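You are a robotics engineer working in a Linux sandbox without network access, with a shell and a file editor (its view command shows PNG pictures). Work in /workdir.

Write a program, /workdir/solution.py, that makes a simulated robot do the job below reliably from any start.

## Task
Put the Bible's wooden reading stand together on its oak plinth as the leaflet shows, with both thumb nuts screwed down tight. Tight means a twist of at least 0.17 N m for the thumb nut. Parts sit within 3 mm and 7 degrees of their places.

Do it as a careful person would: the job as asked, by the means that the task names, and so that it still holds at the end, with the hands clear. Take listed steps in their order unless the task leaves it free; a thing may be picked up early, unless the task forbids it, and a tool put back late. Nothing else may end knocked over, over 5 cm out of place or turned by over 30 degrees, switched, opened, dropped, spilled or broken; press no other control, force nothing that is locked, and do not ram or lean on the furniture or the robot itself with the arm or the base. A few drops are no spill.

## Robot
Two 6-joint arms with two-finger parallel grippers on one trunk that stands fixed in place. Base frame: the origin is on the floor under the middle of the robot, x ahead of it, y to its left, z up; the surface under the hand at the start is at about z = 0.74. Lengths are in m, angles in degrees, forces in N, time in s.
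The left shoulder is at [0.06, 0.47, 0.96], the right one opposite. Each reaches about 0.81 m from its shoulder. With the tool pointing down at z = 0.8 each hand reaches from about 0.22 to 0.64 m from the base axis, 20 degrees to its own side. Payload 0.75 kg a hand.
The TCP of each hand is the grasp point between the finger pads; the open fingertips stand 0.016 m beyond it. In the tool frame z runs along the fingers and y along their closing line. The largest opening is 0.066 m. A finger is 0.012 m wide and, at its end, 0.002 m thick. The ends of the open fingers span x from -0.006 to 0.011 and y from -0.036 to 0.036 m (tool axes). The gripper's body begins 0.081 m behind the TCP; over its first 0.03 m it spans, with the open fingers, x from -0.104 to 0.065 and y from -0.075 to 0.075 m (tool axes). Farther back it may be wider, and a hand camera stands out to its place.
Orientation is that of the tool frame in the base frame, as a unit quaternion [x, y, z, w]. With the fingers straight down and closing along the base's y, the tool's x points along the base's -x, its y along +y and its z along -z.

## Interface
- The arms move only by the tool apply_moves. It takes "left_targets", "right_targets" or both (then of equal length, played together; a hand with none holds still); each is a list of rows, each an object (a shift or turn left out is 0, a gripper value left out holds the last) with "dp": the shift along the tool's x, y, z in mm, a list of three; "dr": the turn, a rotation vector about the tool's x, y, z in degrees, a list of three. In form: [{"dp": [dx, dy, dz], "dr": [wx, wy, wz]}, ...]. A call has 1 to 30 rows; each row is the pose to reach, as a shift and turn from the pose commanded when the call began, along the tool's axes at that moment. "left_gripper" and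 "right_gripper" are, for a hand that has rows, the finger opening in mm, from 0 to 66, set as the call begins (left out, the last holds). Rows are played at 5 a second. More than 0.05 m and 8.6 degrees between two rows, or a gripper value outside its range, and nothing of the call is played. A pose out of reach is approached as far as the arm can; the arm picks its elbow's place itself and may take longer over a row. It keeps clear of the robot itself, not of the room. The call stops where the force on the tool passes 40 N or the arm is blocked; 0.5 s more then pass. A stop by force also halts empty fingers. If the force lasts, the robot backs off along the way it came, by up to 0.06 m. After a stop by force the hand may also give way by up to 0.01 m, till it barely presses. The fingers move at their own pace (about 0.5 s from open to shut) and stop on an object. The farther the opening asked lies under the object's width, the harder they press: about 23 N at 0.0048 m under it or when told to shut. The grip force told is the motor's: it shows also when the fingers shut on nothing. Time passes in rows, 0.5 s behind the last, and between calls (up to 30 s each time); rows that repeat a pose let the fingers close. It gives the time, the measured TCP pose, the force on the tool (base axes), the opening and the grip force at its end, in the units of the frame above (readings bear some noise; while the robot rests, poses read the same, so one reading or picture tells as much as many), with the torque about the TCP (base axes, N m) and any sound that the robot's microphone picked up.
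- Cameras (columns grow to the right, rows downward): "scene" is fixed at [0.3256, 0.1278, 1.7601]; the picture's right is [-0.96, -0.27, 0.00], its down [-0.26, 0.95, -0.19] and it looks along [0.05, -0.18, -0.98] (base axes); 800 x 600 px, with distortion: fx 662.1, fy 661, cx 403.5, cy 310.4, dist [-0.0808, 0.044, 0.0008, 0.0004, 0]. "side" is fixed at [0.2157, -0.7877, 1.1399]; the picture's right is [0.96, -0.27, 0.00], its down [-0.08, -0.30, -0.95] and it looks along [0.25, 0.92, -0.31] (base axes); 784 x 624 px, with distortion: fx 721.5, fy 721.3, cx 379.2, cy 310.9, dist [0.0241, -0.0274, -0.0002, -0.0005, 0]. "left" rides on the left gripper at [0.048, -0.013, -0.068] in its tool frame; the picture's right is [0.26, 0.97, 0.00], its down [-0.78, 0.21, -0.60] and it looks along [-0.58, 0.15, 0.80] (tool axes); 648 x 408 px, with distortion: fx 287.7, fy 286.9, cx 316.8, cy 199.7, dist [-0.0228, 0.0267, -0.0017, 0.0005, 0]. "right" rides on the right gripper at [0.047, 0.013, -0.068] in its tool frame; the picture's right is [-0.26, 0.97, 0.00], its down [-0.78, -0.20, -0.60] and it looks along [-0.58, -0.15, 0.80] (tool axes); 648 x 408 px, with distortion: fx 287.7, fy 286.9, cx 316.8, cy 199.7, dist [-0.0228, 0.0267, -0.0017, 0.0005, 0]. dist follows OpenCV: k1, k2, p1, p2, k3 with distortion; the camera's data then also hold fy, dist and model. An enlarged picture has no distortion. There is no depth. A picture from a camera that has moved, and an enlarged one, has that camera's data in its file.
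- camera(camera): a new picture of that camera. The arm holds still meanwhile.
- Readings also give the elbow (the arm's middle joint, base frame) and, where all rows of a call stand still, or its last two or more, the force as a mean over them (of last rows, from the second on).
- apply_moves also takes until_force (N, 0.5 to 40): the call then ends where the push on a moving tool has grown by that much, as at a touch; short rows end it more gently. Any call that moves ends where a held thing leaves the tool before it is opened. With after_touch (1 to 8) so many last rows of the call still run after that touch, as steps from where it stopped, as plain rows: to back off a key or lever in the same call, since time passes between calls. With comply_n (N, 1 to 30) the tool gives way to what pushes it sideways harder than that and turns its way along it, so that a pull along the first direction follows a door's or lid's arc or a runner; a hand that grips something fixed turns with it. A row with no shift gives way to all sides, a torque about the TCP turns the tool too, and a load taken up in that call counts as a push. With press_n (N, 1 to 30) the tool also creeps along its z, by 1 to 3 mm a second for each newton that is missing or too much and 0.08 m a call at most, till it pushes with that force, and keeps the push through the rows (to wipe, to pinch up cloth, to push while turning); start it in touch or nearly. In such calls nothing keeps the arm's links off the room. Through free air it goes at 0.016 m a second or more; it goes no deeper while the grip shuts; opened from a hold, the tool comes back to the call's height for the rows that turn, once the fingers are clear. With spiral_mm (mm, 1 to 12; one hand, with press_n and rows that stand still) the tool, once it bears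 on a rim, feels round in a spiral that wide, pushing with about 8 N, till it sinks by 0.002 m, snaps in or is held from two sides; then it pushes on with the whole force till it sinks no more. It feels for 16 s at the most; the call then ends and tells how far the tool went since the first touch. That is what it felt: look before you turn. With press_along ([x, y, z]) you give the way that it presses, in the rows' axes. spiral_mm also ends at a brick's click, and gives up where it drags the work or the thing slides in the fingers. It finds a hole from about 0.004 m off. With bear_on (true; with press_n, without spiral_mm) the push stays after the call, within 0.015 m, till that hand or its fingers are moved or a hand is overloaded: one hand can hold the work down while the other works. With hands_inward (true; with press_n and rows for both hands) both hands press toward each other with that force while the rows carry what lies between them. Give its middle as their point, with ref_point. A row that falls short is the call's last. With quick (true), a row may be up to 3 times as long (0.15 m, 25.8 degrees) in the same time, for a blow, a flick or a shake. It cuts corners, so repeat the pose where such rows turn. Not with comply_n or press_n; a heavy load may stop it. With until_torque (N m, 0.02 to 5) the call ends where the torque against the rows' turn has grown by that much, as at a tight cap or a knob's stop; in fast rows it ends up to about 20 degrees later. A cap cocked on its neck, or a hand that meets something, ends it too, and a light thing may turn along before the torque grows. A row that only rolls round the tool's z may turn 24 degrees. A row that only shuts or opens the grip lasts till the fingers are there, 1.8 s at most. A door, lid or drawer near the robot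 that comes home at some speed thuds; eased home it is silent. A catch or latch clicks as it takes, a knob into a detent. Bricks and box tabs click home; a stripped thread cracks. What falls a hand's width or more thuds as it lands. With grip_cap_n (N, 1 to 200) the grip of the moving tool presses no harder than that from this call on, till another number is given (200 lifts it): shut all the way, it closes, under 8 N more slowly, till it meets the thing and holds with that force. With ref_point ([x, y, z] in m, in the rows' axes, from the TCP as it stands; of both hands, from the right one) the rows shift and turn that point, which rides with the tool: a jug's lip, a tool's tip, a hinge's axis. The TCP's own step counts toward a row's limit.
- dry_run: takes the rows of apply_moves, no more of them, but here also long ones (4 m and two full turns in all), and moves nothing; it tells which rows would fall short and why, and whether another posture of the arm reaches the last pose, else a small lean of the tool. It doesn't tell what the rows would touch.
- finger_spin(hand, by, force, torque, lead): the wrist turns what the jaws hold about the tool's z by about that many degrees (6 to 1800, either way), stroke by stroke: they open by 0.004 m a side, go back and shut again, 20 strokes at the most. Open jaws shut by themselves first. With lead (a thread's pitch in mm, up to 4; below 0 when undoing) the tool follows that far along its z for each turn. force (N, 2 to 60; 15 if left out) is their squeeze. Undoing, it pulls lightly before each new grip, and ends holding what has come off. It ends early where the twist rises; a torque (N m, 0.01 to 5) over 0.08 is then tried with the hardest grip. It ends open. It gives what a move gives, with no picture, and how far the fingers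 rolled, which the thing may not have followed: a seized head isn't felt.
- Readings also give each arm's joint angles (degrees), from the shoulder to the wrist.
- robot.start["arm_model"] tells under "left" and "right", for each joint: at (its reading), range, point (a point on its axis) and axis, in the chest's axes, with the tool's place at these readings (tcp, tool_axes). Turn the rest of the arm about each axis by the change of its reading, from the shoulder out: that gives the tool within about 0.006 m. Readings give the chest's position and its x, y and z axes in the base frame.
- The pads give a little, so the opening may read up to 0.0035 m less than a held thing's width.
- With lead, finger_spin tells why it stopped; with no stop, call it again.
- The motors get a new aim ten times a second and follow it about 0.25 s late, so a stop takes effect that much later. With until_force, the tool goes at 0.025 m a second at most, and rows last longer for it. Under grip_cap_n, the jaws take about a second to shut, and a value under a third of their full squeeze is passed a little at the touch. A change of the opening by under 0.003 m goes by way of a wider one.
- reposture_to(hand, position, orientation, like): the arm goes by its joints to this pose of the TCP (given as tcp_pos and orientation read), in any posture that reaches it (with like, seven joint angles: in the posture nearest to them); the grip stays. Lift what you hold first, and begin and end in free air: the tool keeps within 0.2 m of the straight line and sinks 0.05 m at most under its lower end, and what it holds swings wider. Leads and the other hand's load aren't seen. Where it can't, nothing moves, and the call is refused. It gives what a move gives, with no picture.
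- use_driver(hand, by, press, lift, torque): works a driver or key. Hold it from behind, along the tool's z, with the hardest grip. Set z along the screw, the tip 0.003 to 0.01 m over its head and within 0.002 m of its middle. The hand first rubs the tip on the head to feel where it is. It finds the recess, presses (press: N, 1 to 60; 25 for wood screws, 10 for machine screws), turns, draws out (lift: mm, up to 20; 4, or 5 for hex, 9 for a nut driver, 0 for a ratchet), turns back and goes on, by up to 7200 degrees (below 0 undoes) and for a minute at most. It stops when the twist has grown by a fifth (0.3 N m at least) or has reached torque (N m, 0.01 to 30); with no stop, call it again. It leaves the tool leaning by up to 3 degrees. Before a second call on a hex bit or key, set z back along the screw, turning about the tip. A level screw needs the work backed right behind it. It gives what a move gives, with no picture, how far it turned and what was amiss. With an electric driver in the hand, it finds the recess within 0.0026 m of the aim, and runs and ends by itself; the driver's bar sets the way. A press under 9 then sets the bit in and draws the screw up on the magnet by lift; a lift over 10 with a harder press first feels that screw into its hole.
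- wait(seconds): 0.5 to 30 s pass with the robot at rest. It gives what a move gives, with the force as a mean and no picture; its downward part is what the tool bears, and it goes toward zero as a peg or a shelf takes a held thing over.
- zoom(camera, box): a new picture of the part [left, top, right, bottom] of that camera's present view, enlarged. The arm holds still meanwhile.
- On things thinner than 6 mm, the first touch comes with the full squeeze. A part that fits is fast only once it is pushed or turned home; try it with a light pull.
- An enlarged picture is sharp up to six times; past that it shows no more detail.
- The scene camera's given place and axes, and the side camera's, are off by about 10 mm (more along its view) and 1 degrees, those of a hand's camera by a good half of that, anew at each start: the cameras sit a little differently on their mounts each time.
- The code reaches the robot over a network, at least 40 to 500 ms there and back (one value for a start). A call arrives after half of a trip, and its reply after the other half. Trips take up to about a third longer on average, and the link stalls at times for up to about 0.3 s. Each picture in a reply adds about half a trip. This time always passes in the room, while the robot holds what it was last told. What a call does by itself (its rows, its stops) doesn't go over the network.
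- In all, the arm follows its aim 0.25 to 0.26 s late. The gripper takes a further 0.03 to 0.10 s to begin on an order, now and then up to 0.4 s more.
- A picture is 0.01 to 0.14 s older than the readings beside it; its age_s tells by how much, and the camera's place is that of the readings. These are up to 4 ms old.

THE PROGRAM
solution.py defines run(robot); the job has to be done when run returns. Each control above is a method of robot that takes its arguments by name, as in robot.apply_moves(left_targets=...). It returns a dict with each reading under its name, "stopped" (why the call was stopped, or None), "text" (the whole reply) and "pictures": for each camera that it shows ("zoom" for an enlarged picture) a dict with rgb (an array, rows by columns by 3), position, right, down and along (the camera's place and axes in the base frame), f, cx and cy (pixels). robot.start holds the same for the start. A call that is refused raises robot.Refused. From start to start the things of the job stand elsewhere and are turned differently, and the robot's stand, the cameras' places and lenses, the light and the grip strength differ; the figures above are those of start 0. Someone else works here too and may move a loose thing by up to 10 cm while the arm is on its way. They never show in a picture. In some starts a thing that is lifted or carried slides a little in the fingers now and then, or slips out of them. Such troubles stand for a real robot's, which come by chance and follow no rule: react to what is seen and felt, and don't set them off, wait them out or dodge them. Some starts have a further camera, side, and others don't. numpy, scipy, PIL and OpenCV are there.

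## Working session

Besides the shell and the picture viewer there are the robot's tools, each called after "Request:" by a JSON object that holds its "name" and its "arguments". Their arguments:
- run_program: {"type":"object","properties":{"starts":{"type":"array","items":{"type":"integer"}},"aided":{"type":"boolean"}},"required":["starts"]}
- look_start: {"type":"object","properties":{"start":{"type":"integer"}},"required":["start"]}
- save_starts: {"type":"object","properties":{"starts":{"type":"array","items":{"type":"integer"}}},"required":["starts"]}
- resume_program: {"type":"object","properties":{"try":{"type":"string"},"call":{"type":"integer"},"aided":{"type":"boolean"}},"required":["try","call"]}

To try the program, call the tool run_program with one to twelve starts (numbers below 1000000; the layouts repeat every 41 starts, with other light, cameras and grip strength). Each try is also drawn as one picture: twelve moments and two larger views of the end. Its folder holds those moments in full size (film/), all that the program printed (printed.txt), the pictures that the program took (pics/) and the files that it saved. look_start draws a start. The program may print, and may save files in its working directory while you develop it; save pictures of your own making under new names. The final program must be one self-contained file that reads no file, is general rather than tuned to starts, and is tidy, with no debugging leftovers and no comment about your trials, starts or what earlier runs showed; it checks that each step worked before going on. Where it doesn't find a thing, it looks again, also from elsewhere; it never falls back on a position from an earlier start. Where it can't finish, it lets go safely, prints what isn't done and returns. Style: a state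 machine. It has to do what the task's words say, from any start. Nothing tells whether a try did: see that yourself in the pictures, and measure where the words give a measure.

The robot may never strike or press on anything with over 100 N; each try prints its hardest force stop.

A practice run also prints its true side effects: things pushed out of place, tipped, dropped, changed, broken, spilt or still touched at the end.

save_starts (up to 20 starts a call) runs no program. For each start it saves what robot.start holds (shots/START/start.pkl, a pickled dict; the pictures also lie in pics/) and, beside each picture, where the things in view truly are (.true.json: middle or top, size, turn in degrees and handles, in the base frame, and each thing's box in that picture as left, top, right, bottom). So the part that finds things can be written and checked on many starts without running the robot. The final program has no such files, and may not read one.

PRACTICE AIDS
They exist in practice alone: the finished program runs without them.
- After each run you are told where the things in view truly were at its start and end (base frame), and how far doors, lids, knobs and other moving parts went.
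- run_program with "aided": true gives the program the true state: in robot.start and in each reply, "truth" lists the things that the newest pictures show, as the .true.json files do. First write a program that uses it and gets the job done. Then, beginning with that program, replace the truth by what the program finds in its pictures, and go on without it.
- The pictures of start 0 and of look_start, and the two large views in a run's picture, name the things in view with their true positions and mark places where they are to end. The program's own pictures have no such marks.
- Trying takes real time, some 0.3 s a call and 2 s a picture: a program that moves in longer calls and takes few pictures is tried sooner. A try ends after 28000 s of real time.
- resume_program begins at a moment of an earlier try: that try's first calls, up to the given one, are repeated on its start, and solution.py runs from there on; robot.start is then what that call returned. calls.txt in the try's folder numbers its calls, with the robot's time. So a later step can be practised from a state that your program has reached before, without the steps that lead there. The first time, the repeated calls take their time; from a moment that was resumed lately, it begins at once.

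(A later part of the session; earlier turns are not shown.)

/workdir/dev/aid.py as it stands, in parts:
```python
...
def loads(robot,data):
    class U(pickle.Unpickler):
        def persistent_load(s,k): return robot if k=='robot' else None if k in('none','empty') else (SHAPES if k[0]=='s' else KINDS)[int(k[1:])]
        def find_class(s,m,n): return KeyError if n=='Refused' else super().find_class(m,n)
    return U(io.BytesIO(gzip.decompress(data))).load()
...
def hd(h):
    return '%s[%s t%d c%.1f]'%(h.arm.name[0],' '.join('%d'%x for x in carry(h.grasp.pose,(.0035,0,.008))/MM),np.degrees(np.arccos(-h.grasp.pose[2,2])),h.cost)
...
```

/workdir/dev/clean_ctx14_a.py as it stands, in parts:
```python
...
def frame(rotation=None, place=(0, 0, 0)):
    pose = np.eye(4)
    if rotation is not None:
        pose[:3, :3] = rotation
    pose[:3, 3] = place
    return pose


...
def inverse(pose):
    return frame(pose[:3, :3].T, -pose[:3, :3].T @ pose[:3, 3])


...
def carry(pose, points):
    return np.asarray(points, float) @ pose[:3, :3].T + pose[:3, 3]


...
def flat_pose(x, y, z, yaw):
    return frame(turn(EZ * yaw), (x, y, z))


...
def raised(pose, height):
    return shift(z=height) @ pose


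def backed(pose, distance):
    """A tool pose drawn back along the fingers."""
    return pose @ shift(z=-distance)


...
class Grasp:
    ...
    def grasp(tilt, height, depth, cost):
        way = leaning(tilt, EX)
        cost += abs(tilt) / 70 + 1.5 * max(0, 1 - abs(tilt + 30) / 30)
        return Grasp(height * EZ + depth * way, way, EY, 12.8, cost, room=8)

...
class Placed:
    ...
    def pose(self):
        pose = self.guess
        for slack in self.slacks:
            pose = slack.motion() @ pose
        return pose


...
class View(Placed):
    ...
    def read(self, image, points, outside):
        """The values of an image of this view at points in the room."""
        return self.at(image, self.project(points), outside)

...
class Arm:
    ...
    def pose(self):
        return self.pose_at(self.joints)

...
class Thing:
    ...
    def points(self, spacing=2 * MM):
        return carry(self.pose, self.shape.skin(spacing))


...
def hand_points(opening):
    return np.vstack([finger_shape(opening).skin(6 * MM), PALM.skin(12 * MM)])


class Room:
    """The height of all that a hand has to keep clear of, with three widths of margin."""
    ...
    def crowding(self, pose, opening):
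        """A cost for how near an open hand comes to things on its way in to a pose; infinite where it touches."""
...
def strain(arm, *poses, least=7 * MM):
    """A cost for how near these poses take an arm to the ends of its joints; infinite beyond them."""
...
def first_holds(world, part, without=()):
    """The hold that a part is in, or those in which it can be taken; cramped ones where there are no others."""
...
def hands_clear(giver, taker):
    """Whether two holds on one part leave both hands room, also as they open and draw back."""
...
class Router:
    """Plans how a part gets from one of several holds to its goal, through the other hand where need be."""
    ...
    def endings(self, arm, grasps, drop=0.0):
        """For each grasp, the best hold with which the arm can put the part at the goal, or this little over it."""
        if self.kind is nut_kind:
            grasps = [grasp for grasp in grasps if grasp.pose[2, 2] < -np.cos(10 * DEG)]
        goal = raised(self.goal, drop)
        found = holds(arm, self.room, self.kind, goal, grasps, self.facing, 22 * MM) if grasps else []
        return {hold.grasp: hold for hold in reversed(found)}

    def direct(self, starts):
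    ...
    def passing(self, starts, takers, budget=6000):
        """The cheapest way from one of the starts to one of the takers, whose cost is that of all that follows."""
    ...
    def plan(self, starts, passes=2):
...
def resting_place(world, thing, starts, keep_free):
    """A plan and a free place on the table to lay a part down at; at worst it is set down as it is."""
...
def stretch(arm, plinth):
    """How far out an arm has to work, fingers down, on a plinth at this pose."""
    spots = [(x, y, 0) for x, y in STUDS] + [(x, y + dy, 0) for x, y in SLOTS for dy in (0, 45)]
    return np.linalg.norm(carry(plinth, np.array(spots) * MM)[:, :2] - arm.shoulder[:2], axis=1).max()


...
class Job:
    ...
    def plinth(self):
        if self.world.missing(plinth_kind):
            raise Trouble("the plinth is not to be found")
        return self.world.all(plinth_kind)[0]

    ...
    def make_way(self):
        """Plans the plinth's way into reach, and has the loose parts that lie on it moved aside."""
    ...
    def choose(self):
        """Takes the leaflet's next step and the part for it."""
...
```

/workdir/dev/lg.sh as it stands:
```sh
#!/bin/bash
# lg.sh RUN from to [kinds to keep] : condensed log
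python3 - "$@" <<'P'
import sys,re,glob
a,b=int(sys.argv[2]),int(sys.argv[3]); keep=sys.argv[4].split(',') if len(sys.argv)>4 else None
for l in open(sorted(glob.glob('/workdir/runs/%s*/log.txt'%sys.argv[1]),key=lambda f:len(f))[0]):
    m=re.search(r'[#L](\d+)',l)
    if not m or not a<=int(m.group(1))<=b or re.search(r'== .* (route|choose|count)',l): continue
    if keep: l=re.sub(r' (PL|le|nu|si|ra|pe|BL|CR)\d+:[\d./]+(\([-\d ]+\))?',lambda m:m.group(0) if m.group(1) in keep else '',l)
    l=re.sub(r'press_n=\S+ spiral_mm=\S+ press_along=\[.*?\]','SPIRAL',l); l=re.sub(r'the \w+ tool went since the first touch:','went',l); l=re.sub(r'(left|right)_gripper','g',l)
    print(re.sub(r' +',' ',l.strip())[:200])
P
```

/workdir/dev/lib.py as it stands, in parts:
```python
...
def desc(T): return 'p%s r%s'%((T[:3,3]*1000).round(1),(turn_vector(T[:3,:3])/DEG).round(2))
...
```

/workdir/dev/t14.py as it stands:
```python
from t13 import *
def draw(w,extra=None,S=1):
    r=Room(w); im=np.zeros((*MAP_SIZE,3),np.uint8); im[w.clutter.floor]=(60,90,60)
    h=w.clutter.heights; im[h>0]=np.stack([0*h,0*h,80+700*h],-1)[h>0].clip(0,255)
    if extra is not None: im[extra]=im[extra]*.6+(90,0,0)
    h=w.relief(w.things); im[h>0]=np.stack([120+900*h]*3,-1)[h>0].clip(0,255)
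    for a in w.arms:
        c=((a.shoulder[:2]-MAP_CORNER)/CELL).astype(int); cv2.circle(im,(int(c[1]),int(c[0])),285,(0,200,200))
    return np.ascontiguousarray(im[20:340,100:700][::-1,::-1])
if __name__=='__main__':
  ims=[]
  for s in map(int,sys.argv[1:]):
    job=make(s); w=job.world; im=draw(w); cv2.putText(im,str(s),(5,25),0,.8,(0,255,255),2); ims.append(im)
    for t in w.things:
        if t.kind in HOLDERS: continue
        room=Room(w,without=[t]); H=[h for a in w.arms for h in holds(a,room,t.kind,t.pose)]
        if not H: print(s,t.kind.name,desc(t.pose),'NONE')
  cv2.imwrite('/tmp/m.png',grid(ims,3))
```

```bash
cd /workdir; cat src/i_moves.py
```

```text
# ------------------------------------------------------------------- moves

class Trouble(Exception):
    """A step did not come out as it should."""


class Hands:
    """The moves of the job, each guided by the hand's camera and checked."""

    def __init__(self, world):
        self.world = world

    def gripped(self, arm):
        """Whether the fingers have shut on something of the width that their grasp is meant for."""
        return -5 * MM < arm.opening - arm.grasp.width < 3.5 * MM

    def expect(self, arm, stopped=None):
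        load = self.world.load(arm)
        if load and arm.opening < 3 * MM:
            raise Trouble(f"the {load.kind.name} has left the {arm.name} hand")
        if stopped:
            raise Trouble(f"the {arm.name} arm was {stopped}")

    def move(self, arm, pose, pace=0.5, **options):
        self.expect(arm, arm.move(pose, pace, **options))

    def see(self, arm, thing, above=False, again=False):
        """Looks at a thing. One that has been seen just before may now be out of sight, but not gainsaid."""
        self.world.look(arm, thing, above)
        shown = any(each.shown for each in [thing] + self.world.riders(thing))
        likely = not thing.gainsaid or (thing.held and thing.colour > 0.6)
        if not (shown or thing.carrier is arm or (again and likely)):
            raise Trouble(f"the {arm.name} camera does not show the {thing.kind.name} where it should be")

    def travel(self, arm, target, opening=None, stay_up=False):
        """Goes to a pose: up till there is room, across, and down."""
        world, load = self.world, self.world.load(arm)
        room = Room(world, hands=[world.other(arm)])
        points = hand_points(max(arm.opening, opening or 0))
        if load:
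            points = np.vstack([points, carry(load.local, load.shape.skin(8 * MM))])

        def above(pose):
            heights = [raised(pose, height) for height in np.arange(0, 0.3, 0.01)]
            return next((each for each in heights if room.roomy(each, points)), pose)

        def clear(joints):
            return room.gap(carry(arm.pose_at(joints), points), ROOMY) > 0.8 * ROOMY

        rise, end = above(arm.pose), above(target)
        first, last = arm.joints_for(rise), arm.joints_for(end)
        count = 2 + int(np.abs(last - first)[:5].max() / (1.5 * DEG) + abs(last - first)[5] / (8 * DEG))
        crossing, up = np.linspace(first, last, count), np.array([0, -1, 0, 0, 1, 0]) * DEG
        lifts = np.array([next((lift for lift in range(30) if clear(joints + lift * up)), 30) for joints in crossing])
        offsets = np.abs(np.subtract.outer(np.arange(count), np.arange(count)))
        lifts = (lifts - np.maximum(offsets - 3, 0)).max(1)
        if apart(arm.pose, arm.pose_at(first + lifts[0] * up))[0] > 5 * MM:
            self.expect(arm, arm.follow(arm.straight(rise) + [first + lifts[0] * up], 0.6))
        self.expect(arm, arm.follow(crossing + np.outer(lifts, up), 0.8 if load else 1.0, opening=opening))
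        if apart(arm.pose, target)[0] > 8 * MM and not stay_up:
            self.move(arm, target, 0.6)

    def retire(self, arm):
        """Takes an empty hand out of the way and out of sight; one with a load only rises clear."""
        if self.world.load(arm):
            self.travel(arm, arm.pose, stay_up=True)
        elif apart(arm.pose, arm.rest)[0] > 0.03:
            self.travel(arm, arm.rest)

    def clear_away(self):
        for arm in self.world.arms:
            self.retire(arm)

    def home_in(self, arm, pose):
        """Goes the last millimetres to a pose, but does not stay pressing on what the fingertips meet."""
        for back in (4 * MM, MM, 0, 0):
            if arm.borne or (not back and apart(arm.pose, pose)[0] < 1.8 * MM):
                break
            self.expect(arm, arm.play([arm.joints_for(backed(pose, back))] * 2))
        if arm.borne:
            self.expect(arm, arm.play([arm.joints_for(raised(arm.pose, MM))] * 2, 0))

    def approach(self, thing, hold, distance=0.06):
        """Brings the open hand in front of a hold on a thing, and looks at it."""
        world, arm = self.world, hold.arm
        self.travel(arm, backed(thing.pose @ hold.way @ hold.grasp.pose, distance), hold.grasp.opening)
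        if thing.kind is nut_kind and not thing.held:
            world.look(arm, thing)
            if not Finder(world, world.view, arm).prove(thing):
                raise Trouble("no thumb nut is where one seemed to be")
        self.see(arm, thing, thing.kind.seen_from_above, again=thing.held)

    def close_on(self, thing, hold):
        """Goes in to a hold on a thing and shuts the hand; gives the thing's pose in the hand."""
        arm, tool = hold.arm, hold.way @ hold.grasp.pose
        self.move(arm, backed(thing.pose @ tool, 0.022), 0.4)
        self.see(arm, thing, again=True)
        self.move(arm, backed(thing.pose @ tool, 0.008), 0.4)
        self.home_in(arm, thing.pose @ tool)
        if apart(arm.pose, thing.pose @ tool)[0] > 6 * MM:
            raise Trouble(f"the {arm.name} hand does not get to the {thing.kind.name}")
        arm.grasp = hold.grasp
        arm.grip(0)
        if not self.gripped(arm):
            raise Trouble(f"the {arm.name} hand has not got the {thing.kind.name}")
        off = inverse(thing.pose @ tool) @ arm.pose
        return inverse(hold.grasp.pose @ frame(turn(turn_vector(off[:3, :3]) * EY), off[:3, 3] * (1, 0, 1)))

    def ease(self, arm):
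        """Takes the push off whatever the hand bears on."""
        arm.play([arm.joints] * 2, 0)

    def let_go(self, arm, back=0.05):
        self.ease(arm)
        arm.grip(arm.grasp.opening)
        arm.grasp = None
        self.move(arm, backed(arm.pose, back), 0.3)

    def pick(self, thing, hold):
        local = self.close_on(thing, hold)
        thing.carrier, thing.local, thing.freedom = hold.arm, local, IN_HAND
        self.move(hold.arm, raised(hold.arm.pose, thing.kind.joint.entry + 0.015), 0.2)
        self.see(hold.arm, thing)

    def hand_over(self, thing, pose, taker):
        giver = thing.carrier
        self.travel(giver, pose @ inverse(thing.local))
        self.see(giver, thing)
        self.approach(thing, taker, 0.08)
        local = self.close_on(thing, taker)
        thing.carrier, thing.local = taker.arm, local
        self.let_go(giver, 0.09)
        taker.arm.grip(0)
        self.expect(taker.arm)
        self.retire(giver)
        self.see(taker.arm, thing)

    def lower(self, thing, goal, heights, learn=0.0):
        """Leads a held part through these heights over its goal; tells at what height it ended."""
        arm = thing.carrier
        path = [arm.joints_for(raised(goal, height) @ inverse(thing.local)) for height in heights]
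        self.expect(arm, arm.play(path + path[-1:], learn))
        return thing.pose[2, 3] - goal[2, 3]

    def lay_down(self, thing, goal):
        arm = thing.carrier
        self.travel(arm, raised(goal, 0.02) @ inverse(thing.local))
        self.see(arm, thing)
        self.lower(thing, goal, (0.012, 0.008), 0.6)
        for height in np.arange(4, -12, -3) * MM:
            if self.lower(thing, goal, [height]) > height + 3 * MM:
                break
        flat = flat_pose(*thing.pose[:2, 3], goal[2, 3], heading((thing.pose @ inverse(goal))[:3, 0]))
        thing.carrier, thing.local, thing.freedom = None, flat @ frame(goal[:3, :3]), ON_TABLE
        self.let_go(arm)
        self.see(arm, thing)

    def insert(self, thing, plinth, seat):
        """Puts a held part down into its seat on the plinth, and tries anew where it does not go in."""
        arm, joint = thing.carrier, thing.kind.joint
        self.travel(arm, raised(plinth.pose @ seat, joint.entry + 0.02) @ inverse(thing.local))
        self.see(arm, plinth, thing.kind.seen_from_above)
        first = thing.local
        for count, aim in enumerate(joint.aims):
            self.move(arm, raised(plinth.pose @ seat, joint.entry + 0.009) @ inverse(thing.local), 0.3)
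            self.see(arm, plinth, thing.kind.seen_from_above, again=True)
            if count:
                self.check_hold(thing, first)
            goal = plinth.pose @ shift(*aim) @ seat
            for height in (6, 4.5, 3, 2.5, 2, 2):
                self.lower(thing, goal, [joint.entry + height * MM], 0.6)
                if height <= 3 and length(thing.pose[:2, 3] - goal[:2, 3]) < 0.7 * MM:
                    break
            sunk = self.sink(thing, goal, count < joint.spirals)
            clear = raised(arm.pose, goal[2, 3] + joint.entry + 0.009 - thing.pose[2, 3])
            if sunk and length((thing.pose - goal)[:2, 3]) < joint.play:
                self.world.find_in_hand(arm, self.world.hand_view(arm))
                rise = (thing.points(8 * MM) - carry(goal, thing.shape.skin(8 * MM)))[:, 2].max()
                if rise < joint.home + 3 * MM and misfit(thing, shift(*(thing.pose - goal)[:2, 3]) @ goal) < 1.6:
                    return
            self.move(arm, clear, 0.25)
            self.check_hold(thing, first)
        raise Trouble(f"the {thing.kind.name} does not go into its place")

    def check_hold(self, thing, before):
        slid, turned = apart(shift(*PADS), thing.local @ inverse(before) @ shift(*PADS))
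        if slid > 6 * MM or turned > 8 * DEG:
            raise Trouble(f"the {thing.kind.name} has slid in the fingers")

    def sink(self, thing, goal, feel):
        """Lowers a part from just over its seat, and may feel it in from the rim; tells whether it went in."""
        joint = thing.kind.joint
        for top in np.arange(joint.entry + 2 * MM, 0, -joint.stride):
            bottom = max(top - joint.stride, -2.5 * MM)
            height = self.lower(thing, goal, np.linspace(top, bottom, 4)[1:])
            entered = height < joint.entry - 7 * MM
            if height > max(bottom + joint.lag + entered * 3 * MM, joint.home):
                if feel:
                    self.lower(thing, goal, [height - MM])
                    thing.carrier.feel_in(7, 3.5)
                    self.expect(thing.carrier)
                return thing.pose[2, 3] - goal[2, 3] < joint.home
        return self.lower(thing, goal, (-3 * MM, -4.5 * MM)) < joint.home

    def slide(self, plinth, hold, poses):
        """Pinches the plinth's end and draws it over the table through these poses."""
        arm, tool = hold.arm, hold.way @ hold.grasp.pose
        self.approach(plinth, hold)
        self.close_on(plinth, hold)
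        height = arm.pose[2, 3]
        for pose in poses:
            target = pose @ tool
            target[2, 3] = height
            start, count = arm.pose, 1 + int(apart(arm.pose, target)[0] / 0.05)
            for k in range(count):
                before = arm.pose
                self.move(arm, between(start, target, (k + 1) / count), 0.25)
                plinth.put(shift(*(arm.pose - before)[:2, 3]) @ plinth.pose)
                self.see(arm, plinth, above=True)
        self.let_go(arm)
        self.see(arm, plinth, above=True)

    def screw(self, arm, nut, seat):
        """Turns a nut that sits on its stud down stroke by stroke; gives the twist that it ends with."""
        grasp, plinth = nut_kind.grasps[0], nut.carrier
        start, end = 165 * DEG * arm.side, -165 * DEG * arm.side
        nut.local, twist = raised(seat, max(0.0, nut.local[2, 3] - seat[2, 3])), 0.0
        for stroke in range(12):
            self.expect(arm, arm.roll(start))
            if stroke % 2 == 0:
                self.see(arm, nut)
            height = max(0.0, nut.local[2, 3] - seat[2, 3])
            centred = frame(DOWN, (plinth.pose @ raised(seat, height) @ grasp.pose)[:3, 3])
            joints = np.r_[arm.joints_for(centred)[:5], start]
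            for _ in range(3):
                if apart(arm.pose, arm.pose_at(joints))[0] > 1.5 * MM:
                    self.expect(arm, arm.play([joints] * 2))
            arm.grasp = grasp
            arm.grip(0)
            if not self.gripped(arm):
                raise Trouble("the fingers do not find the thumb nut")
            step = (23 if height > 4 * MM else 12) * DEG
            if arm.roll(end, 0.9 * MM, step, until_torque=0.16) or arm.twist > 0.28:
                twist = max(twist, self.tighten(arm, end))
            if not self.gripped(arm):
                raise Trouble("the thumb nut has slipped from the fingers")
            nut.local = raised(nut.local, -min(0.9 * MM, height))
            arm.grip(0.036)
            if twist > TIGHT + 0.04:
                break
        self.let_go(arm, 0.03)
        return twist

    def tighten(self, arm, end):
        """Turns on in small steps till the twist is ample or the pads slip; gives the most that it reached."""
        readings, peak = [0.0], 0.0
        while peak < AMPLE and len(readings) < 26 and abs(arm.joints[5]) < abs(end) + 8 * DEG and self.gripped(arm):
            arm.roll(arm.command[5] - arm.side * (3 if readings[-1] < 0.05 else 1.2) * DEG)
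            readings.append(arm.twist)
            peak = max(peak, np.mean(readings[-2:]))
        return peak - WRIST_FRICTION


# Twists in N m: what the job asks, the reading to stop at, and the wrist's own share in it.
TIGHT, AMPLE, WRIST_FRICTION = 0.17, 0.37, 0.06


def misfit(thing, goal):
    """How far a part is from its goal, with 1 for 3 mm or 5 degrees."""
    off, middle, axis = inverse(goal) @ thing.pose, thing.shape.skin().mean(0), thing.kind.axis
    if axis is None:
        angle = min(apart(way, off)[1] for way in thing.kind.alike)
    else:
        cosine = axis @ off[:3, :3] @ axis
        angle = np.arccos(np.clip(abs(cosine) if thing.kind is rail_kind else cosine, -1, 1))
    return max(length(carry(off, middle) - middle) / (3 * MM), angle / (5 * DEG))
```

```bash
cd /workdir/dev; cat t18.py | head -60; cat py; grep -n "^==" ../runs/044_start83/log.txt | grep -v "route\|choose" | sed -n '30,75p' | cut -c1-110
```

```text
"""offline planner from the checkpoint after a real survey"""
from t14 import *
from aid import loads
def walk(job,st=None,verbose=False):
    w=job.world; st=st or job.make_way; o=''; T0=time.time()
    for t in w.things: t.__dict__.setdefault('sized_up',False)
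    job.__dict__.setdefault('unblockings',0)
    job.look_round=lambda p: out.append('LOOKROUND')
    out=[]
    try:
      for it in range(200):
        n=st.__name__; p=job.part; t0=time.time()
        if n=='slide': job.plinth.put(job.way[1][-1]); o+='\n   SLIDE%s'%(job.plinth.pose[:2,3].round(2)); st=job.make_way
        elif n=='approach': h=job.plan.hold; p.carrier,p.local=h.arm,inverse(h.grasp.pose); h.arm.grasp=h.grasp; h.arm.joints=h.arm.joints_for(frame(DOWN,(.35,.3*h.arm.side,1))); o+='\n   %s %s'%(AB[p.kind],hd(h)); st=job.route
        elif n=='hand_over': h=job.plan.taker; p.carrier,p.local=h.arm,inverse(h.grasp.pose); h.arm.grasp=h.grasp; o+=' >%s %.1f'%(hd(h),job.plan.cost); st=job.route
        elif n=='lay_down': p.carrier,p.local=None,job.spot; o+=' lay%s'%job.spot[:2,3].round(2); st=job.make_way
        elif n=='insert': p.carrier,p.local=job.plinth,STEPS[job.step][1]; job.seated[job.step]=p; o+=' in %.1f'%job.plan.cost; job.progress(); st=job.choose
        elif n in('screw','check'): job.seated[job.step]=p; st=job.choose
        elif n=='inspect': break
        else:
            if n=='unblock': o+='\n   UNBLOCK:%s'%AB[p.kind]
            st=st()
            if out: o+='\n   '+out.pop()
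        if time.time()-t0>5: o+=' (%s %.0fs)'%(n,time.time()-t0)
    except Trouble as e: o+='\n TROUBLE %s %s'%(e,job.part and job.part.pose[:3,3].round(3))
    return '%.0fs '%(time.time()-T0)+(o if verbose else ' '.join(x.strip() if x.split()[0][:2].isupper() else x.split()[0]+':'+''.join(c[0] for c in x.replace('>',' ').split() if c[:2] in('l[','r['))+('_' if 'lay' in x else '') for x in o.split('\n') if x.strip()))
if __name__=='__main__':
  V='-v' in sys.argv
  for run in [a for a in sys.argv[1:] if a!='-v']:
    run,_,n=run.partition(':')
    for d in sorted(glob.glob('/workdir/runs/%s*'%run)):
        f=sorted(glob.glob(d+'/c*.ck')); f=[x for x in f if int(x.split('/')[-1][1:5])<=int(n)][-1] if n else [x for x in f if 'make_way' in x][0]
        class R: Refused=KeyError; truth=None
        job,_,state=loads(R(),open(f,'rb').read()); w=job.world
        print(d.split('/')[-1],[k.name for k in NEEDED if w.missing(k)] or '',walk(job,verbose=V),flush=True)
#!/bin/bash
PYTHONPATH=/workdir/dev:$PYTHONPATH exec python3 "$@"
271:== #254 419s/413s approach nu r[0 0 5 t180 c1.0]
275:== #257 434s/423s pick nu
285:== #265 446s/431s lay_down nu
299:== #278 462s/443s make_way nu
302:== #278 462s/444s approach nu r[0 0 5 t180 c1.0]
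306:== #281 468s/454s pick nu
316:== #289 483s/462s lay_down nu
330:== #302 502s/476s make_way nu
333:== #302 502s/477s approach nu r[0 0 5 t180 c1.0]
337:== #305 506s/483s pick nu
347:== #313 519s/490s lay_down nu
361:== #326 537s/501s make_way nu
364:== #326 537s/502s approach nu r[0 0 5 t180 c1.0]
368:== #329 542s/509s pick nu
378:== #337 556s/518s lay_down nu
392:== #350 575s/533s make_way nu
395:== #350 575s/534s approach nu r[0 0 5 t180 c1.0]
399:== #353 580s/542s pick nu
410:== #362 595s/552s lay_down nu
424:== #375 614s/566s make_way nu
427:== #375 614s/567s approach nu r[0 0 5 t180 c1.0]
431:== #378 620s/575s pick nu
441:== #386 634s/583s lay_down nu
455:== #399 654s/601s make_way nu
458:== #399 654s/602s approach nu r[0 0 5 t180 c1.0]
462:== #402 656s/607s pick nu
472:== #410 667s/614s lay_down nu
486:== #423 683s/628s make_way nu
489:== #423 683s/628s approach nu r[0 0 5 t180 c1.0]
493:== #426 685s/633s pick nu
504:== #435 697s/642s lay_down nu
518:== #448 713s/654s make_way nu
519:== #448 713s/654s recover nu
521:== #449 720s/656s trace nu
522:== #449 720s/656s search nu
526:== #455 720s/674s make_way nu
529:== #455 720s/674s approach nu r[-3 0 12 t0 c0.0]
534:== #458 734s/686s approach nu r[0 0 5 t180 c1.0]
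538:== #461 745s/695s pick nu
548:== #469 756s/702s lay_down nu
562:== #482 772s/713s make_way nu
565:== #482 772s/713s approach nu r[0 0 5 t180 c1.0]
569:== #485 774s/717s pick nu
581:== #495 787s/724s lay_down nu
595:== #508 802s/734s make_way nu
598:== #508 802s/734s approach nu r[0 0 5 t180 c1.0]
```

```bash
cd /workdir/dev; cat > t30.py <<'E'
from aid import *
class R: Refused=KeyError; truth=None
def ck(run,n):
    f=sorted(glob.glob('/workdir/runs/%s*/c*.ck'%run)); f=[x for x in f if int(x.split('/')[-1][1:5])<=n][-1]
    return loads(R(),open(f,'rb').read())[0]
if __name__=='__main__':
    job=ck('044_start83',254); w=job.world; p=job.part
    print(desc(p.pose), desc(job.plinth.pose), desc(job.plinth.pose@job.goal), stretch(w.right,job.plinth.pose))
    starts=first_holds(w,p); print([hd(h) for h in starts[:40]])
    r=Router(w,p,job.plinth.pose@job.goal)
    for a in w.arms: print(a.name,[hd(h) for h in r.endings(a,p.kind.grasps).values()])
    t=time.time(); pl=r.plan(starts,2); print(pl and (hd(pl.hold),hd(pl.taker),pl.cost),time.time()-t)
    ends=sorted((hold for arm in w.arms for hold in r.endings(arm, p.kind.grasps).values()),key=lambda hold: hold.cost)
    for g in p.kind.grasps:
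        m=Hold(g.cost,w.left,g,np.eye(4))
        pl=r.passing([m],ends); print(hd(m),'->',pl and pl.cost, [any(hands_clear(m,e._replace(way=way)) for way in p.kind.alike) for e in ends])
E
./py t30.py
```

```text
p[ 320.  -577.6 1013. ] r[ 0.71 -2.03 -0.21] p[ 449.1 -275.6  740. ] r[ -0.    -0.   -97.66] p[ 378.  -369.   779.5] r[ -0.    -0.   -97.66] 0.537549761991631Traceback (most recent call last):
  File "/workdir/dev/t30.py", line 9, in <module>
    starts=first_holds(w,p); print([hd(h) for h in starts[:40]])
  File "<string>", line 1755, in first_holds
AttributeError: 'NoneType' object has no attribute 'moved_to'
```

```bash
cd /workdir/dev; sed -i "s/job=ck('044_start83',254); w=job.world; p=job.part/job=ck('044_start83',254); job.make_way(); job.choose(); w=job.world; p=job.part/" t30.py; ./py t30.py
```

```text
p[ 389.2 -115.8  755. ] r[180.  -0.  -0.] p[ 449.1 -275.6  740. ] r[ -0.    -0.   -97.66] p[ 378.  -369.   779.5] r[ -0.    -0.   -97.66] 0.537549761991631
['r[0 0 5 t180 c1.0]', 'r[0 0 5 t180 c1.0]', 'r[0 0 5 t180 c1.0]', 'r[0 0 5 t180 c1.0]', 'r[0 0 5 t180 c1.0]']
left []
right ['r[-3 0 12 t0 c0.1]']
None 0.04701948165893555
l[-3 0 12 t0 c0.0] -> None [False]
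l[2 0 6 t135 c3.2] -> None [False]
l[1 0 5 t155 c2.2] -> None [False]
l[0 0 5 t180 c1.0] -> 1.3658018130882392 [True]
l[-1 0 5 t155 c2.2] -> None [False]
l[-2 0 6 t135 c3.2] -> None [False]
l[4 0 9 t90 c5.5] -> None [False]
l[-4 0 9 t90 c5.5] -> None [False]
l[2 0 12 t45 c3.2] -> None [False]
l[1 0 13 t25 c2.2] -> None [False]
l[-1 0 13 t25 c2.2] -> None [False]
l[-2 0 12 t45 c3.2] -> None [False]
```

```bash
cd /workdir/dev; ./lg.sh 044_start77 725 830 pe | cut -c1-190 | head -130
```

```text
L725 l ok 1.0s pe96:0.96/0.9(-11 -19 -0) HOLD p[-4.4 0.1 64.1] r[ -0.45 144.37 -1.45]
== #725 1195s/1113s hand_over pe r[1 0 23 t48 c2.5] at p[400.5 -2.2 884.6] r[ -4.33 -5.37 -89.24]
#726 1198s n2 l [575.9 318.2 842.1] F[ 1 0 -9] o11.5 tz-0.24
#727 1203s n24 l [415.6 33.1 950.5] F[ 2 -2 -8] o11.5 tz0.12
L728 l ok 2.2s pe96:0.75/0.9(-9 -21 -0) pe113:0.67/0.6(-8 -23 1) HOLD p[-5.4 0. 64.8] r[ -0.47 143.49 -1.53]
#729 1210s n19 r [422.8 -47.7 972.9] F[-10 -8 1] o28.6 tz0.24 g=28.8
L730 r ok 2.1s pe67:0.95/0.9(-8 -19 1) pe27:0.89/0.5(-8 -23 1)
#731 1213s n6 r [424.5 -7.8 939. ] F[-11 -10 0] o28.6 tz0.11
L732 r ok 2.2s pe39:0.91/0.9(-8 -19 2) pe14:1.00/0.5(-8 -24 1)
#733 1216s n2 r [426.3 1.5 930.3] F[-8 -8 1] o28.6 tz0.14
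#734 1217s n2 r [425. 4.1 927.8] F[-9 -8 3] o28.6 tz0.18
#735 1218s n2 r [425.4 4.7 925.1] F[-8 -7 1] o28.6 tz0.22
#736 1219s n2 r [425.5 5.6 925.5] F[-11 -11 1] o28.6 tz0.11
#737 1220s n2 r [425.8 6.1 925.6] F[-9 -8 2] o11.5 tz0.08 g=0.0
#738 1221s n2 l [416.5 32.1 956.1] F[ 8 -5 -2] o11.5 tz-0.20
#739 1223s n2 l [417.6 32.6 955.7] F[ 7 -6 -2] o28.6 tz-0.22 g=28.8
#740 1226s n11 l [ 415.7 89.8 1027.5] F[ 11 -10 -1] o28.6 tz0.23
#741 1227s n2 r [426.3 7. 925.2] F[-6 -6 1] o11.5 tz0.03 g=0.0
#742 1231s n19 l [ 338. 597.8 1032.8] F[10 4 2] o28.6 tz-0.02
L743 r ok 1.6s pe34:0.77/0.9(-8 -20 4) HOLD p[ 9.9 0.1 24.4] r[ 0.04 -132.15 -0.13]
== #743 1231s/1144s insert pe
#744 1236s n14 r [ 367.2 -247.1 833.7] F[10 2 -8] o11.5 tz0.21
#745 1237s n2 r [ 366.1 -249.1 821.6] F[2 1 2] o11.5 tz-0.02
L746 r ok 1.5s pe34:0.80/0.8(-9 -20 2) pe56:0.92/0.8(-10 -20 1) HOLD p[10. 0. 24.4] r[ 0.09 -132.39 -0.23]
#747 1239s n2 r [ 362.1 -244.4 812.7] F[-7 -2 3] o11.5 tz0.17
L748 r ok 1.5s pe33:0.79/0.7(-9 -20 0) pe23:0.92/0.9(-11 -20 1) HOLD p[ 9.9 -0.1 24.4] r[ 0.09 -132.56 -0.21]
#749 1241s n2 r [ 366.3 -245. 813. ] F[-6 -2 6] o11.5 tz-0.01
#750 1242s n2 r [ 364.9 -244.5 810.8] F[-6 -2 6] o11.5 tz-0.07
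#751 1244s n2 r [ 366. -244.9 810.5] F[-5 -3 6] o11.5 tz0.16
#752 1245s n2 r [ 367.9 -245.3 809.7] F[-4 -2 5] o11.5 tz0.02
#753 1246s n2 r [ 367.1 -243.8 809.7] F[-3 -2 4] o11.5 tz0.05
#754 1247s n2 r [ 365.2 -243.4 809.2] F[-4 0 4] o11.5 tz-0.16
#755 1248s n4 r [ 366.6 -243.9 806.1] F[-6 -3 6] o11.5 tz-0.02
#756 1250s n4 r [ 367.4 -244.2 805.6] F[-11 -6 17] o11.5 tz0.11
#757 1251s n2 r [ 367. -243.6 806. ] F[-6 -3 -5] o11.5 tz0.03
#758 1256s n2 r [ 367.9 -241.8 795.9] F[-2 -2 0] o11.5 tz-0.01 SPIRAL went [-0.0004, 0.0012, -0.0096] | stopped in row 2 (right hand): it sank and bears again, or is held from two sides
SINK #758 pe True [-1.1 0.6 14.1] [0.5 3.6 1.4]
#760 1258s n4 r [ 366.5 -241.1 815. ] F[ 8 2 -11] o11.5 tz0.00
!! #760 TROUBLE the page peg has slid in the fingers
== #760 1258s/1168s recover pe
#761 1259s n3 r [ 364.5 -241.1 834.6] F[ 8 2 -9] o11.5 tz-0.10
#762 1260s n2 r [ 363.9 -240.6 835.4] F[ 1 0 -7] o11.5 tz-0.17
== #763 1260s/1170s search pe
L765 S ok 3.7s pe13:0.78/0.9(-9 -21 -1) pe51:0.90/0.7(-8 -22 1)
L766 S ok 3.1s
L767 S ok 1.6s
== #767 1260s/1180s make_way pe
!! #767 TROUBLE there is no way on for the page peg
== #767 1260s/1188s recover pe
#768 1273s n2 r [ 364.9 -240.1 837. ] F[ 2 2 -5] o11.5 tz-0.11
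== #769 1273s/1193s search pe
L771 S ok 2.5s pe13:0.79/0.9(-9 -21 1) pe59:0.88/0.7(-8 -22 1)
L772 S ok 1.9s
L773 S ok 1.6s
== #773 1273s/1201s make_way pe
!! #773 TROUBLE there is no way on for the page peg
== #773 1273s/1207s recover pe
#774 1285s n2 r [ 365.1 -240.1 837.7] F[ 6 0 -6] o11.5 tz0.26
== #775 1285s/1215s search pe
L777 S ok 3.1s pe13:0.78/0.9(-9 -21 0) pe61:0.90/0.7(-8 -22 0)
L778 S ok 2.2s
L779 S ok 3.7s
== #779 1285s/1226s make_way pe
!! #779 TROUBLE there is no way on for the page peg
== #779 1285s/1231s recover pe
#780 1296s n2 r [ 364.3 -240.1 838.1] F[ 3 0 -9] o11.5 tz0.02
== #781 1296s/1236s search pe
L783 S ok 2.4s pe13:0.77/0.9(-9 -22 0) pe63:0.91/0.7(-8 -22 0)
L784 S ok 2.1s
L785 S ok 1.7s
== #785 1296s/1245s make_way pe
!! #785 TROUBLE there is no way on for the page peg
== #785 1296s/1251s recover pe
#786 1309s n2 r [ 364.9 -240.3 839.5] F[ 2 1 -5] o11.5 tz-0.02
== #787 1309s/1257s search pe
L789 S ok 3.3s pe13:0.76/0.9(-9 -22 -0) pe63:0.91/0.7(-8 -22 0)
L790 S ok 2.7s
L791 S ok 1.6s
== #791 1309s/1267s make_way pe
== #791 1309s/1270s hand_over pe l[-2 0 53 t58 c7.0] at p[400. 1.4 938.5] r[ 0.93 0.98 -89.98]
#792 1322s n15 r [426.1 -0.5 977.2] F[-11 -10 0] o11.5 tz0.19
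L793 r ok 2.0s pe49:0.71/0.9(-9 -20 2) HOLD p[ 9.1 -0.1 22.1] r[ -0.28 -123.15 0.51]
#794 1328s n19 l [ 414.2 97. 1043. ] F[-10 6 -1] o28.6 tz-0.32 g=28.8
L795 l NO 1.6s pe4:0.74/0.9(-9 -21 1)
#796 1331s n6 l [ 415.4 47.7 1015.6] F[-6 5 3] o28.6 tz-0.30
L797 l NO 1.6s pe0:0.00/0.9(-10 -21 1)
#798 1334s n3 l [ 416.4 39.5 1007.9] F[-9 8 0] o28.6 tz-0.35
#799 1335s n2 l [ 417.3 33.6 1007.3] F[-9 8 -1] o28.6 tz-0.26
#800 1336s n2 l [ 415.8 30. 1006. ] F[-7 7 0] o28.6 tz-0.19
#801 1337s n2 l [ 416.6 29.4 1005.8] F[-10 8 0] o11.5 tz0.10 g=0.0
#802 1338s n2 r [427.9 0.3 977.5] F[-5 -3 2] o11.5 tz-0.11
#803 1339s n2 r [428.2 0.4 977.6] F[-2 -1 2] o28.6 tz0.30 g=28.8
#804 1342s n11 r [ 424.5 -74.8 1025.1] F[13 9 -2] o28.6 tz-0.23
#805 1344s n2 l [ 417.1 29. 1005.8] F[-6 5 0] o11.5 tz0.10 g=0.0
#806 1348s n20 r [ 334.2 -551.7 1028.1] F[10 -3 2] o28.6 tz-0.06
L807 l ok 1.8s pe76:0.74/0.9(-9 -20 1) HOLD p[-7.7 -0.2 60. ] r[ 0.18 120.16 0.23]
== #807 1348s/1295s hand_over pe r[3 0 24 t42 c3.8] at p[400. 8.4 936.8] r[ 6.95 7.06 -89.87]
#808 1352s n3 l [ 414.1 27.7 1005.2] F[-10 7 -1] o11.5 tz0.23
L809 l ok 1.9s pe76:0.77/0.9(-8 -19 1) HOLD p[-8.7 -0.2 59.8] r[ 0.22 119.02 0.28]
#810 1357s n19 r [ 416.6 -58.9 1027.7] F[-10 -8 0] o28.6 tz0.29 g=28.8
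L811 r ok 2.2s pe55:0.88/1.0(-8 -20 2) pe45:0.78/0.6(-9 -22 0)
#812 1361s n6 r [420.5 -14.7 991.8] F[-10 -9 -1] o28.6 tz0.18
L813 r ok 2.2s pe20:0.76/0.9(-9 -20 3) pe14:0.89/0.5(-9 -22 1)
#814 1364s n3 r [422.5 -5.2 983.6] F[-10 -9 0] o28.6 tz0.29
#815 1365s n2 r [423.1 -0.5 981.1] F[-11 -11 0] o28.6 tz0.27
#816 1366s n2 r [423.8 2.3 979.5] F[-13 -9 0] o28.6 tz-0.28
#817 1368s n2 r [423.5 2.3 979. ] F[-8 -7 1] o11.5 tz-0.03 g=0.0
#818 1369s n2 l [ 414.3 26.9 1005.6] F[0 1 2] o11.5 tz-0.18
#819 1370s n2 l [ 414.3 26.9 1005.5] F[-2 2 1] o28.6 tz-0.03 g=28.8
#820 1373s n11 l [ 413.1 93.2 1065.2] F[12 -8 0] o28.6 tz0.25
#821 1374s n2 r [423.9 2.6 979. ] F[-5 -4 0] o11.5 tz-0.02 g=0.0
#822 1379s n19 l [ 339.4 596.5 1030.9] F[10 5 2] o28.6 tz0.02
L823 r ok 1.8s pe26:0.89/0.9(-9 -20 3) HOLD p[11.6 0.1 27.2] r[ -0.08 -138.18 0.13]
== #823 1379s/1319s insert pe
#824 1384s n14 r [ 364.4 -247.5 837.2] F[8 2 0] o11.5 tz0.24
#825 1385s n2 r [ 364.4 -247.1 828.1] F[2 2 4] o11.5 tz-0.03
L826 r ok 1.1s pe26:0.88/0.8(-9 -20 3) pe51:0.92/0.7(-10 -20 1) HOLD p[11.6 0.2 27.2] r[ -0.03 -138.22 -0.04]
#827 1387s n3 r [ 362.7 -244. 817.8] F[3 0 5] o11.5 tz0.19
L828 r ok 1.2s pe26:0.89/0.7(-9 -21 3) pe35:0.93/0.7(-10 -20 1) HOLD p[11.6 0.2 27.3] r[ 0.02 -138.11 -0.21]
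#829 1389s n2 r [ 362.1 -244.7 814.2] F[4 0 3] o11.5 tz0.01
#830 1390s n2 r [ 361.6 -244.6 812.9] F[2 2 5] o11.5 tz-0.01
```

```bash
cd /workdir/dev; cat > t31.py <<'E'
from t30 import *
job=ck('044_start77',767); w=job.world; p=job.part
job.make_way(); job.choose()
print(desc(p.pose), desc(inverse(p.local)), desc(job.plinth.pose@job.goal), job.troubles)
starts=first_holds(w,p); print([hd(h) for h in starts[:40]], starts[0].grasp.opening)
r=Router(w,p,job.plinth.pose@job.goal)
for a in w.arms: print(a.name,[hd(h) for h in r.endings(a,p.kind.grasps).values()])
print('direct',r.direct(starts))
t=time.time(); pl=r.plan(starts,2); print(pl and (hd(pl.hold),hd(pl.taker),pl.cost),time.time()-t)
ends=sorted((hold for arm in w.arms for hold in r.endings(arm, p.kind.grasps).values()),key=lambda hold: hold.cost)
for g in p.kind.grasps:
    m=Hold(g.cost,w.left,g,np.eye(4))
    a=r.passing(starts,[m])
    if a: pl=r.passing([m],ends); print(hd(m),a.cost,'->',pl and pl.cost)
print(resting_place(w,p,starts,job.keep_free))
thing=p
fingers = carry(thing.carrier.pose, hand_points(thing.carrier.grasp.opening))
lowest = min(thing.points()[:, 2].min(), fingers[:, 2].min() - FINE)
print(thing.points()[:, 2].min(),fingers[:, 2].min())
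rest=frame(thing.pose[:3, :3], EZ * (thing.pose[2, 3] - lowest))
room=Room(w,without=[p])
for yaw in range(0,180,30):
  pose=flat_pose(.3,-.1,TABLE,yaw*DEG)@rest
  g=starts[0].grasp
  out=[]
  for way in p.kind.alike[::3]:
    tool=pose@way@g.pose
    out.append((round(tool[2,2],2),round(tool[2,1],2),round(strain(w.right,tool,raised(tool,.037),backed(tool,.06)),1),round(room.crowding(tool,g.opening),1)))
  print(yaw,out)
E
./py t31.py
```

```text
p[ 332.  -245.6  800.7] r[  -5.7    -6.2  -101.27] p[ 8.4 -0.2 22.7] r[   0.05 -124.41   -0.07] p[ 334.  -246.9  761. ] r[  0.     0.   -87.47] 1
['r[0 0 21 t55 c0.0]'] 0.028800000000000003
left []
right ['r[-3 0 55 t48 c5.7]', 'r[-4 0 54 t58 c6.2]', 'r[2 0 56 t35 c6.1]', 'r[-2 0 56 t35 c5.3]', 'r[1 0 56 t19 c5.5]', 'r[-1 0 56 t19 c4.9]', 'r[-2 0 53 t48 c4.2]', 'r[3 0 55 t48 c5.9]', 'r[1 0 53 t35 c4.7]', 'r[4 0 54 t58 c5.8]', 'r[-1 0 54 t19 c3.4]', 'r[-1 0 53 t35 c3.8]', 'r[1 0 54 t19 c4.0]', 'r[1 0 25 t19 c4.5]', 'r[0 0 57 t0 c4.2]', 'r[-2 0 53 t58 c4.7]', 'r[2 0 53 t58 c4.3]', 'r[-1 0 25 t19 c1.8]', 'r[2 0 53 t48 c4.4]', 'r[0 0 54 t0 c2.7]', 'r[0 0 25 t0 c1.2]', 'r[0 0 24 t0 c0.2]']
direct None
None 1.72273850440979
l[-1 0 54 t19 c2.8] 3.085714285714286 -> None
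l[-1 0 56 t19 c4.3] 4.585714285714285 -> None
l[-1 0 53 t35 c3.0] 3.5999999999999996 -> None
l[-2 0 56 t35 c4.5] 5.1 -> None
l[-2 0 53 t48 c3.2] 3.7857142857142856 -> None
l[-3 0 55 t48 c4.7] 5.285714285714286 -> None
l[-2 0 53 t58 c3.3] 3.928571428571429 -> None
l[-4 0 54 t58 c4.8] 5.428571428571428 -> None
l[-2 0 52 t75 c3.6] 4.231428571428571 -> None
l[-4 0 53 t75 c5.1] 5.731428571428571 -> None
l[-2 0 51 t90 c3.8] 4.685714285714286 -> None
l[-5 0 52 t90 c5.3] 6.185714285714286 -> None
l[1 0 54 t19 c3.8] 4.085714285714285 -> None
l[1 0 56 t19 c5.3] 5.585714285714285 -> None
l[1 0 53 t35 c4.2] 4.550000000000001 -> None
l[2 0 56 t35 c5.8] 6.050000000000001 -> None
l[2 0 53 t48 c3.8] 4.385714285714285 -> None
l[3 0 55 t48 c5.3] 5.885714285714285 -> None
l[2 0 53 t58 c3.4] 4.0285714285714285 -> None
l[4 0 54 t58 c4.9] 5.5285714285714285 -> None
l[2 0 52 t75 c3.6] 4.371428571428572 -> None
l[4 0 53 t75 c5.1] 5.671428571428571 -> None
l[2 0 51 t90 c3.8] 4.685714285714286 -> None
l[5 0 52 t90 c5.3] 6.185714285714286 -> None
(None, None)
0.8003313802042117 0.7910800014054464
0 [(np.float64(-0.67), np.float64(0.02), np.float64(0.2), inf), (np.float64(-0.65), np.float64(-0.08), 0.0, inf), (np.float64(-0.58), np.float64(-0.13), inf, inf), (np.float64(-0.5), np.float64(-0.1), inf, inf), (np.float64(-0.46), np.float64(-0.02), inf, inf), (np.float64(-0.48), np.float64(0.08), inf, inf), (np.float64(-0.55), np.float64(0.13), 0.0, inf), (np.float64(-0.62), np.float64(0.1), 0.0, inf)]
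30 [(np.float64(-0.67), np.float64(0.02), 0.0, inf), (np.float64(-0.65), np.float64(-0.08), 0.0, inf), (np.float64(-0.58), np.float64(-0.13), inf, inf), (np.float64(-0.5), np.float64(-0.1), inf, inf), (np.float64(-0.46), np.float64(-0.02), inf, inf), (np.float64(-0.48), np.float64(0.08), 0.0, inf), (np.float64(-0.55), np.float64(0.13), 0.0, inf), (np.float64(-0.62), np.float64(0.1), inf, inf)]
60 [(np.float64(-0.67), np.float64(0.02), 0.0, inf), (np.float64(-0.65), np.float64(-0.08), inf, inf), (np.float64(-0.58), np.float64(-0.13), inf, inf), (np.float64(-0.5), np.float64(-0.1), inf, inf), (np.float64(-0.46), np.float64(-0.02), np.float64(0.2), inf), (np.float64(-0.48), np.float64(0.08), 0.0, inf), (np.float64(-0.55), np.float64(0.13), 0.0, inf), (np.float64(-0.62), np.float64(0.1), 0.0, inf)]
90 [(np.float64(-0.67), np.float64(0.02), np.float64(0.1), inf), (np.float64(-0.65), np.float64(-0.08), inf, inf), (np.float64(-0.58), np.float64(-0.13), inf, inf), (np.float64(-0.5), np.float64(-0.1), inf, inf), (np.float64(-0.46), np.float64(-0.02), 0.0, inf), (np.float64(-0.48), np.float64(0.08), 0.0, inf), (np.float64(-0.55), np.float64(0.13), np.float64(0.2), inf), (np.float64(-0.62), np.float64(0.1), 0.0, inf)]
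120 [(np.float64(-0.67), np.float64(0.02), inf, inf), (np.float64(-0.65), np.float64(-0.08), inf, inf), (np.float64(-0.58), np.float64(-0.13), inf, inf), (np.float64(-0.5), np.float64(-0.1), 0.0, inf), (np.float64(-0.46), np.float64(-0.02), 0.0, inf), (np.float64(-0.48), np.float64(0.08), inf, inf), (np.float64(-0.55), np.float64(0.13), 0.0, inf), (np.float64(-0.62), np.float64(0.1), 0.0, inf)]
150 [(np.float64(-0.67), np.float64(0.02), inf, inf), (np.float64(-0.65), np.float64(-0.08), inf, inf), (np.float64(-0.58), np.float64(-0.13), 0.0, inf), (np.float64(-0.5), np.float64(-0.1), 0.0, inf), (np.float64(-0.46), np.float64(-0.02), np.float64(0.5), inf), (np.float64(-0.48), np.float64(0.08), 0.0, inf), (np.float64(-0.55), np.float64(0.13), 0.0, inf), (np.float64(-0.62), np.float64(0.1), inf, inf)]
```

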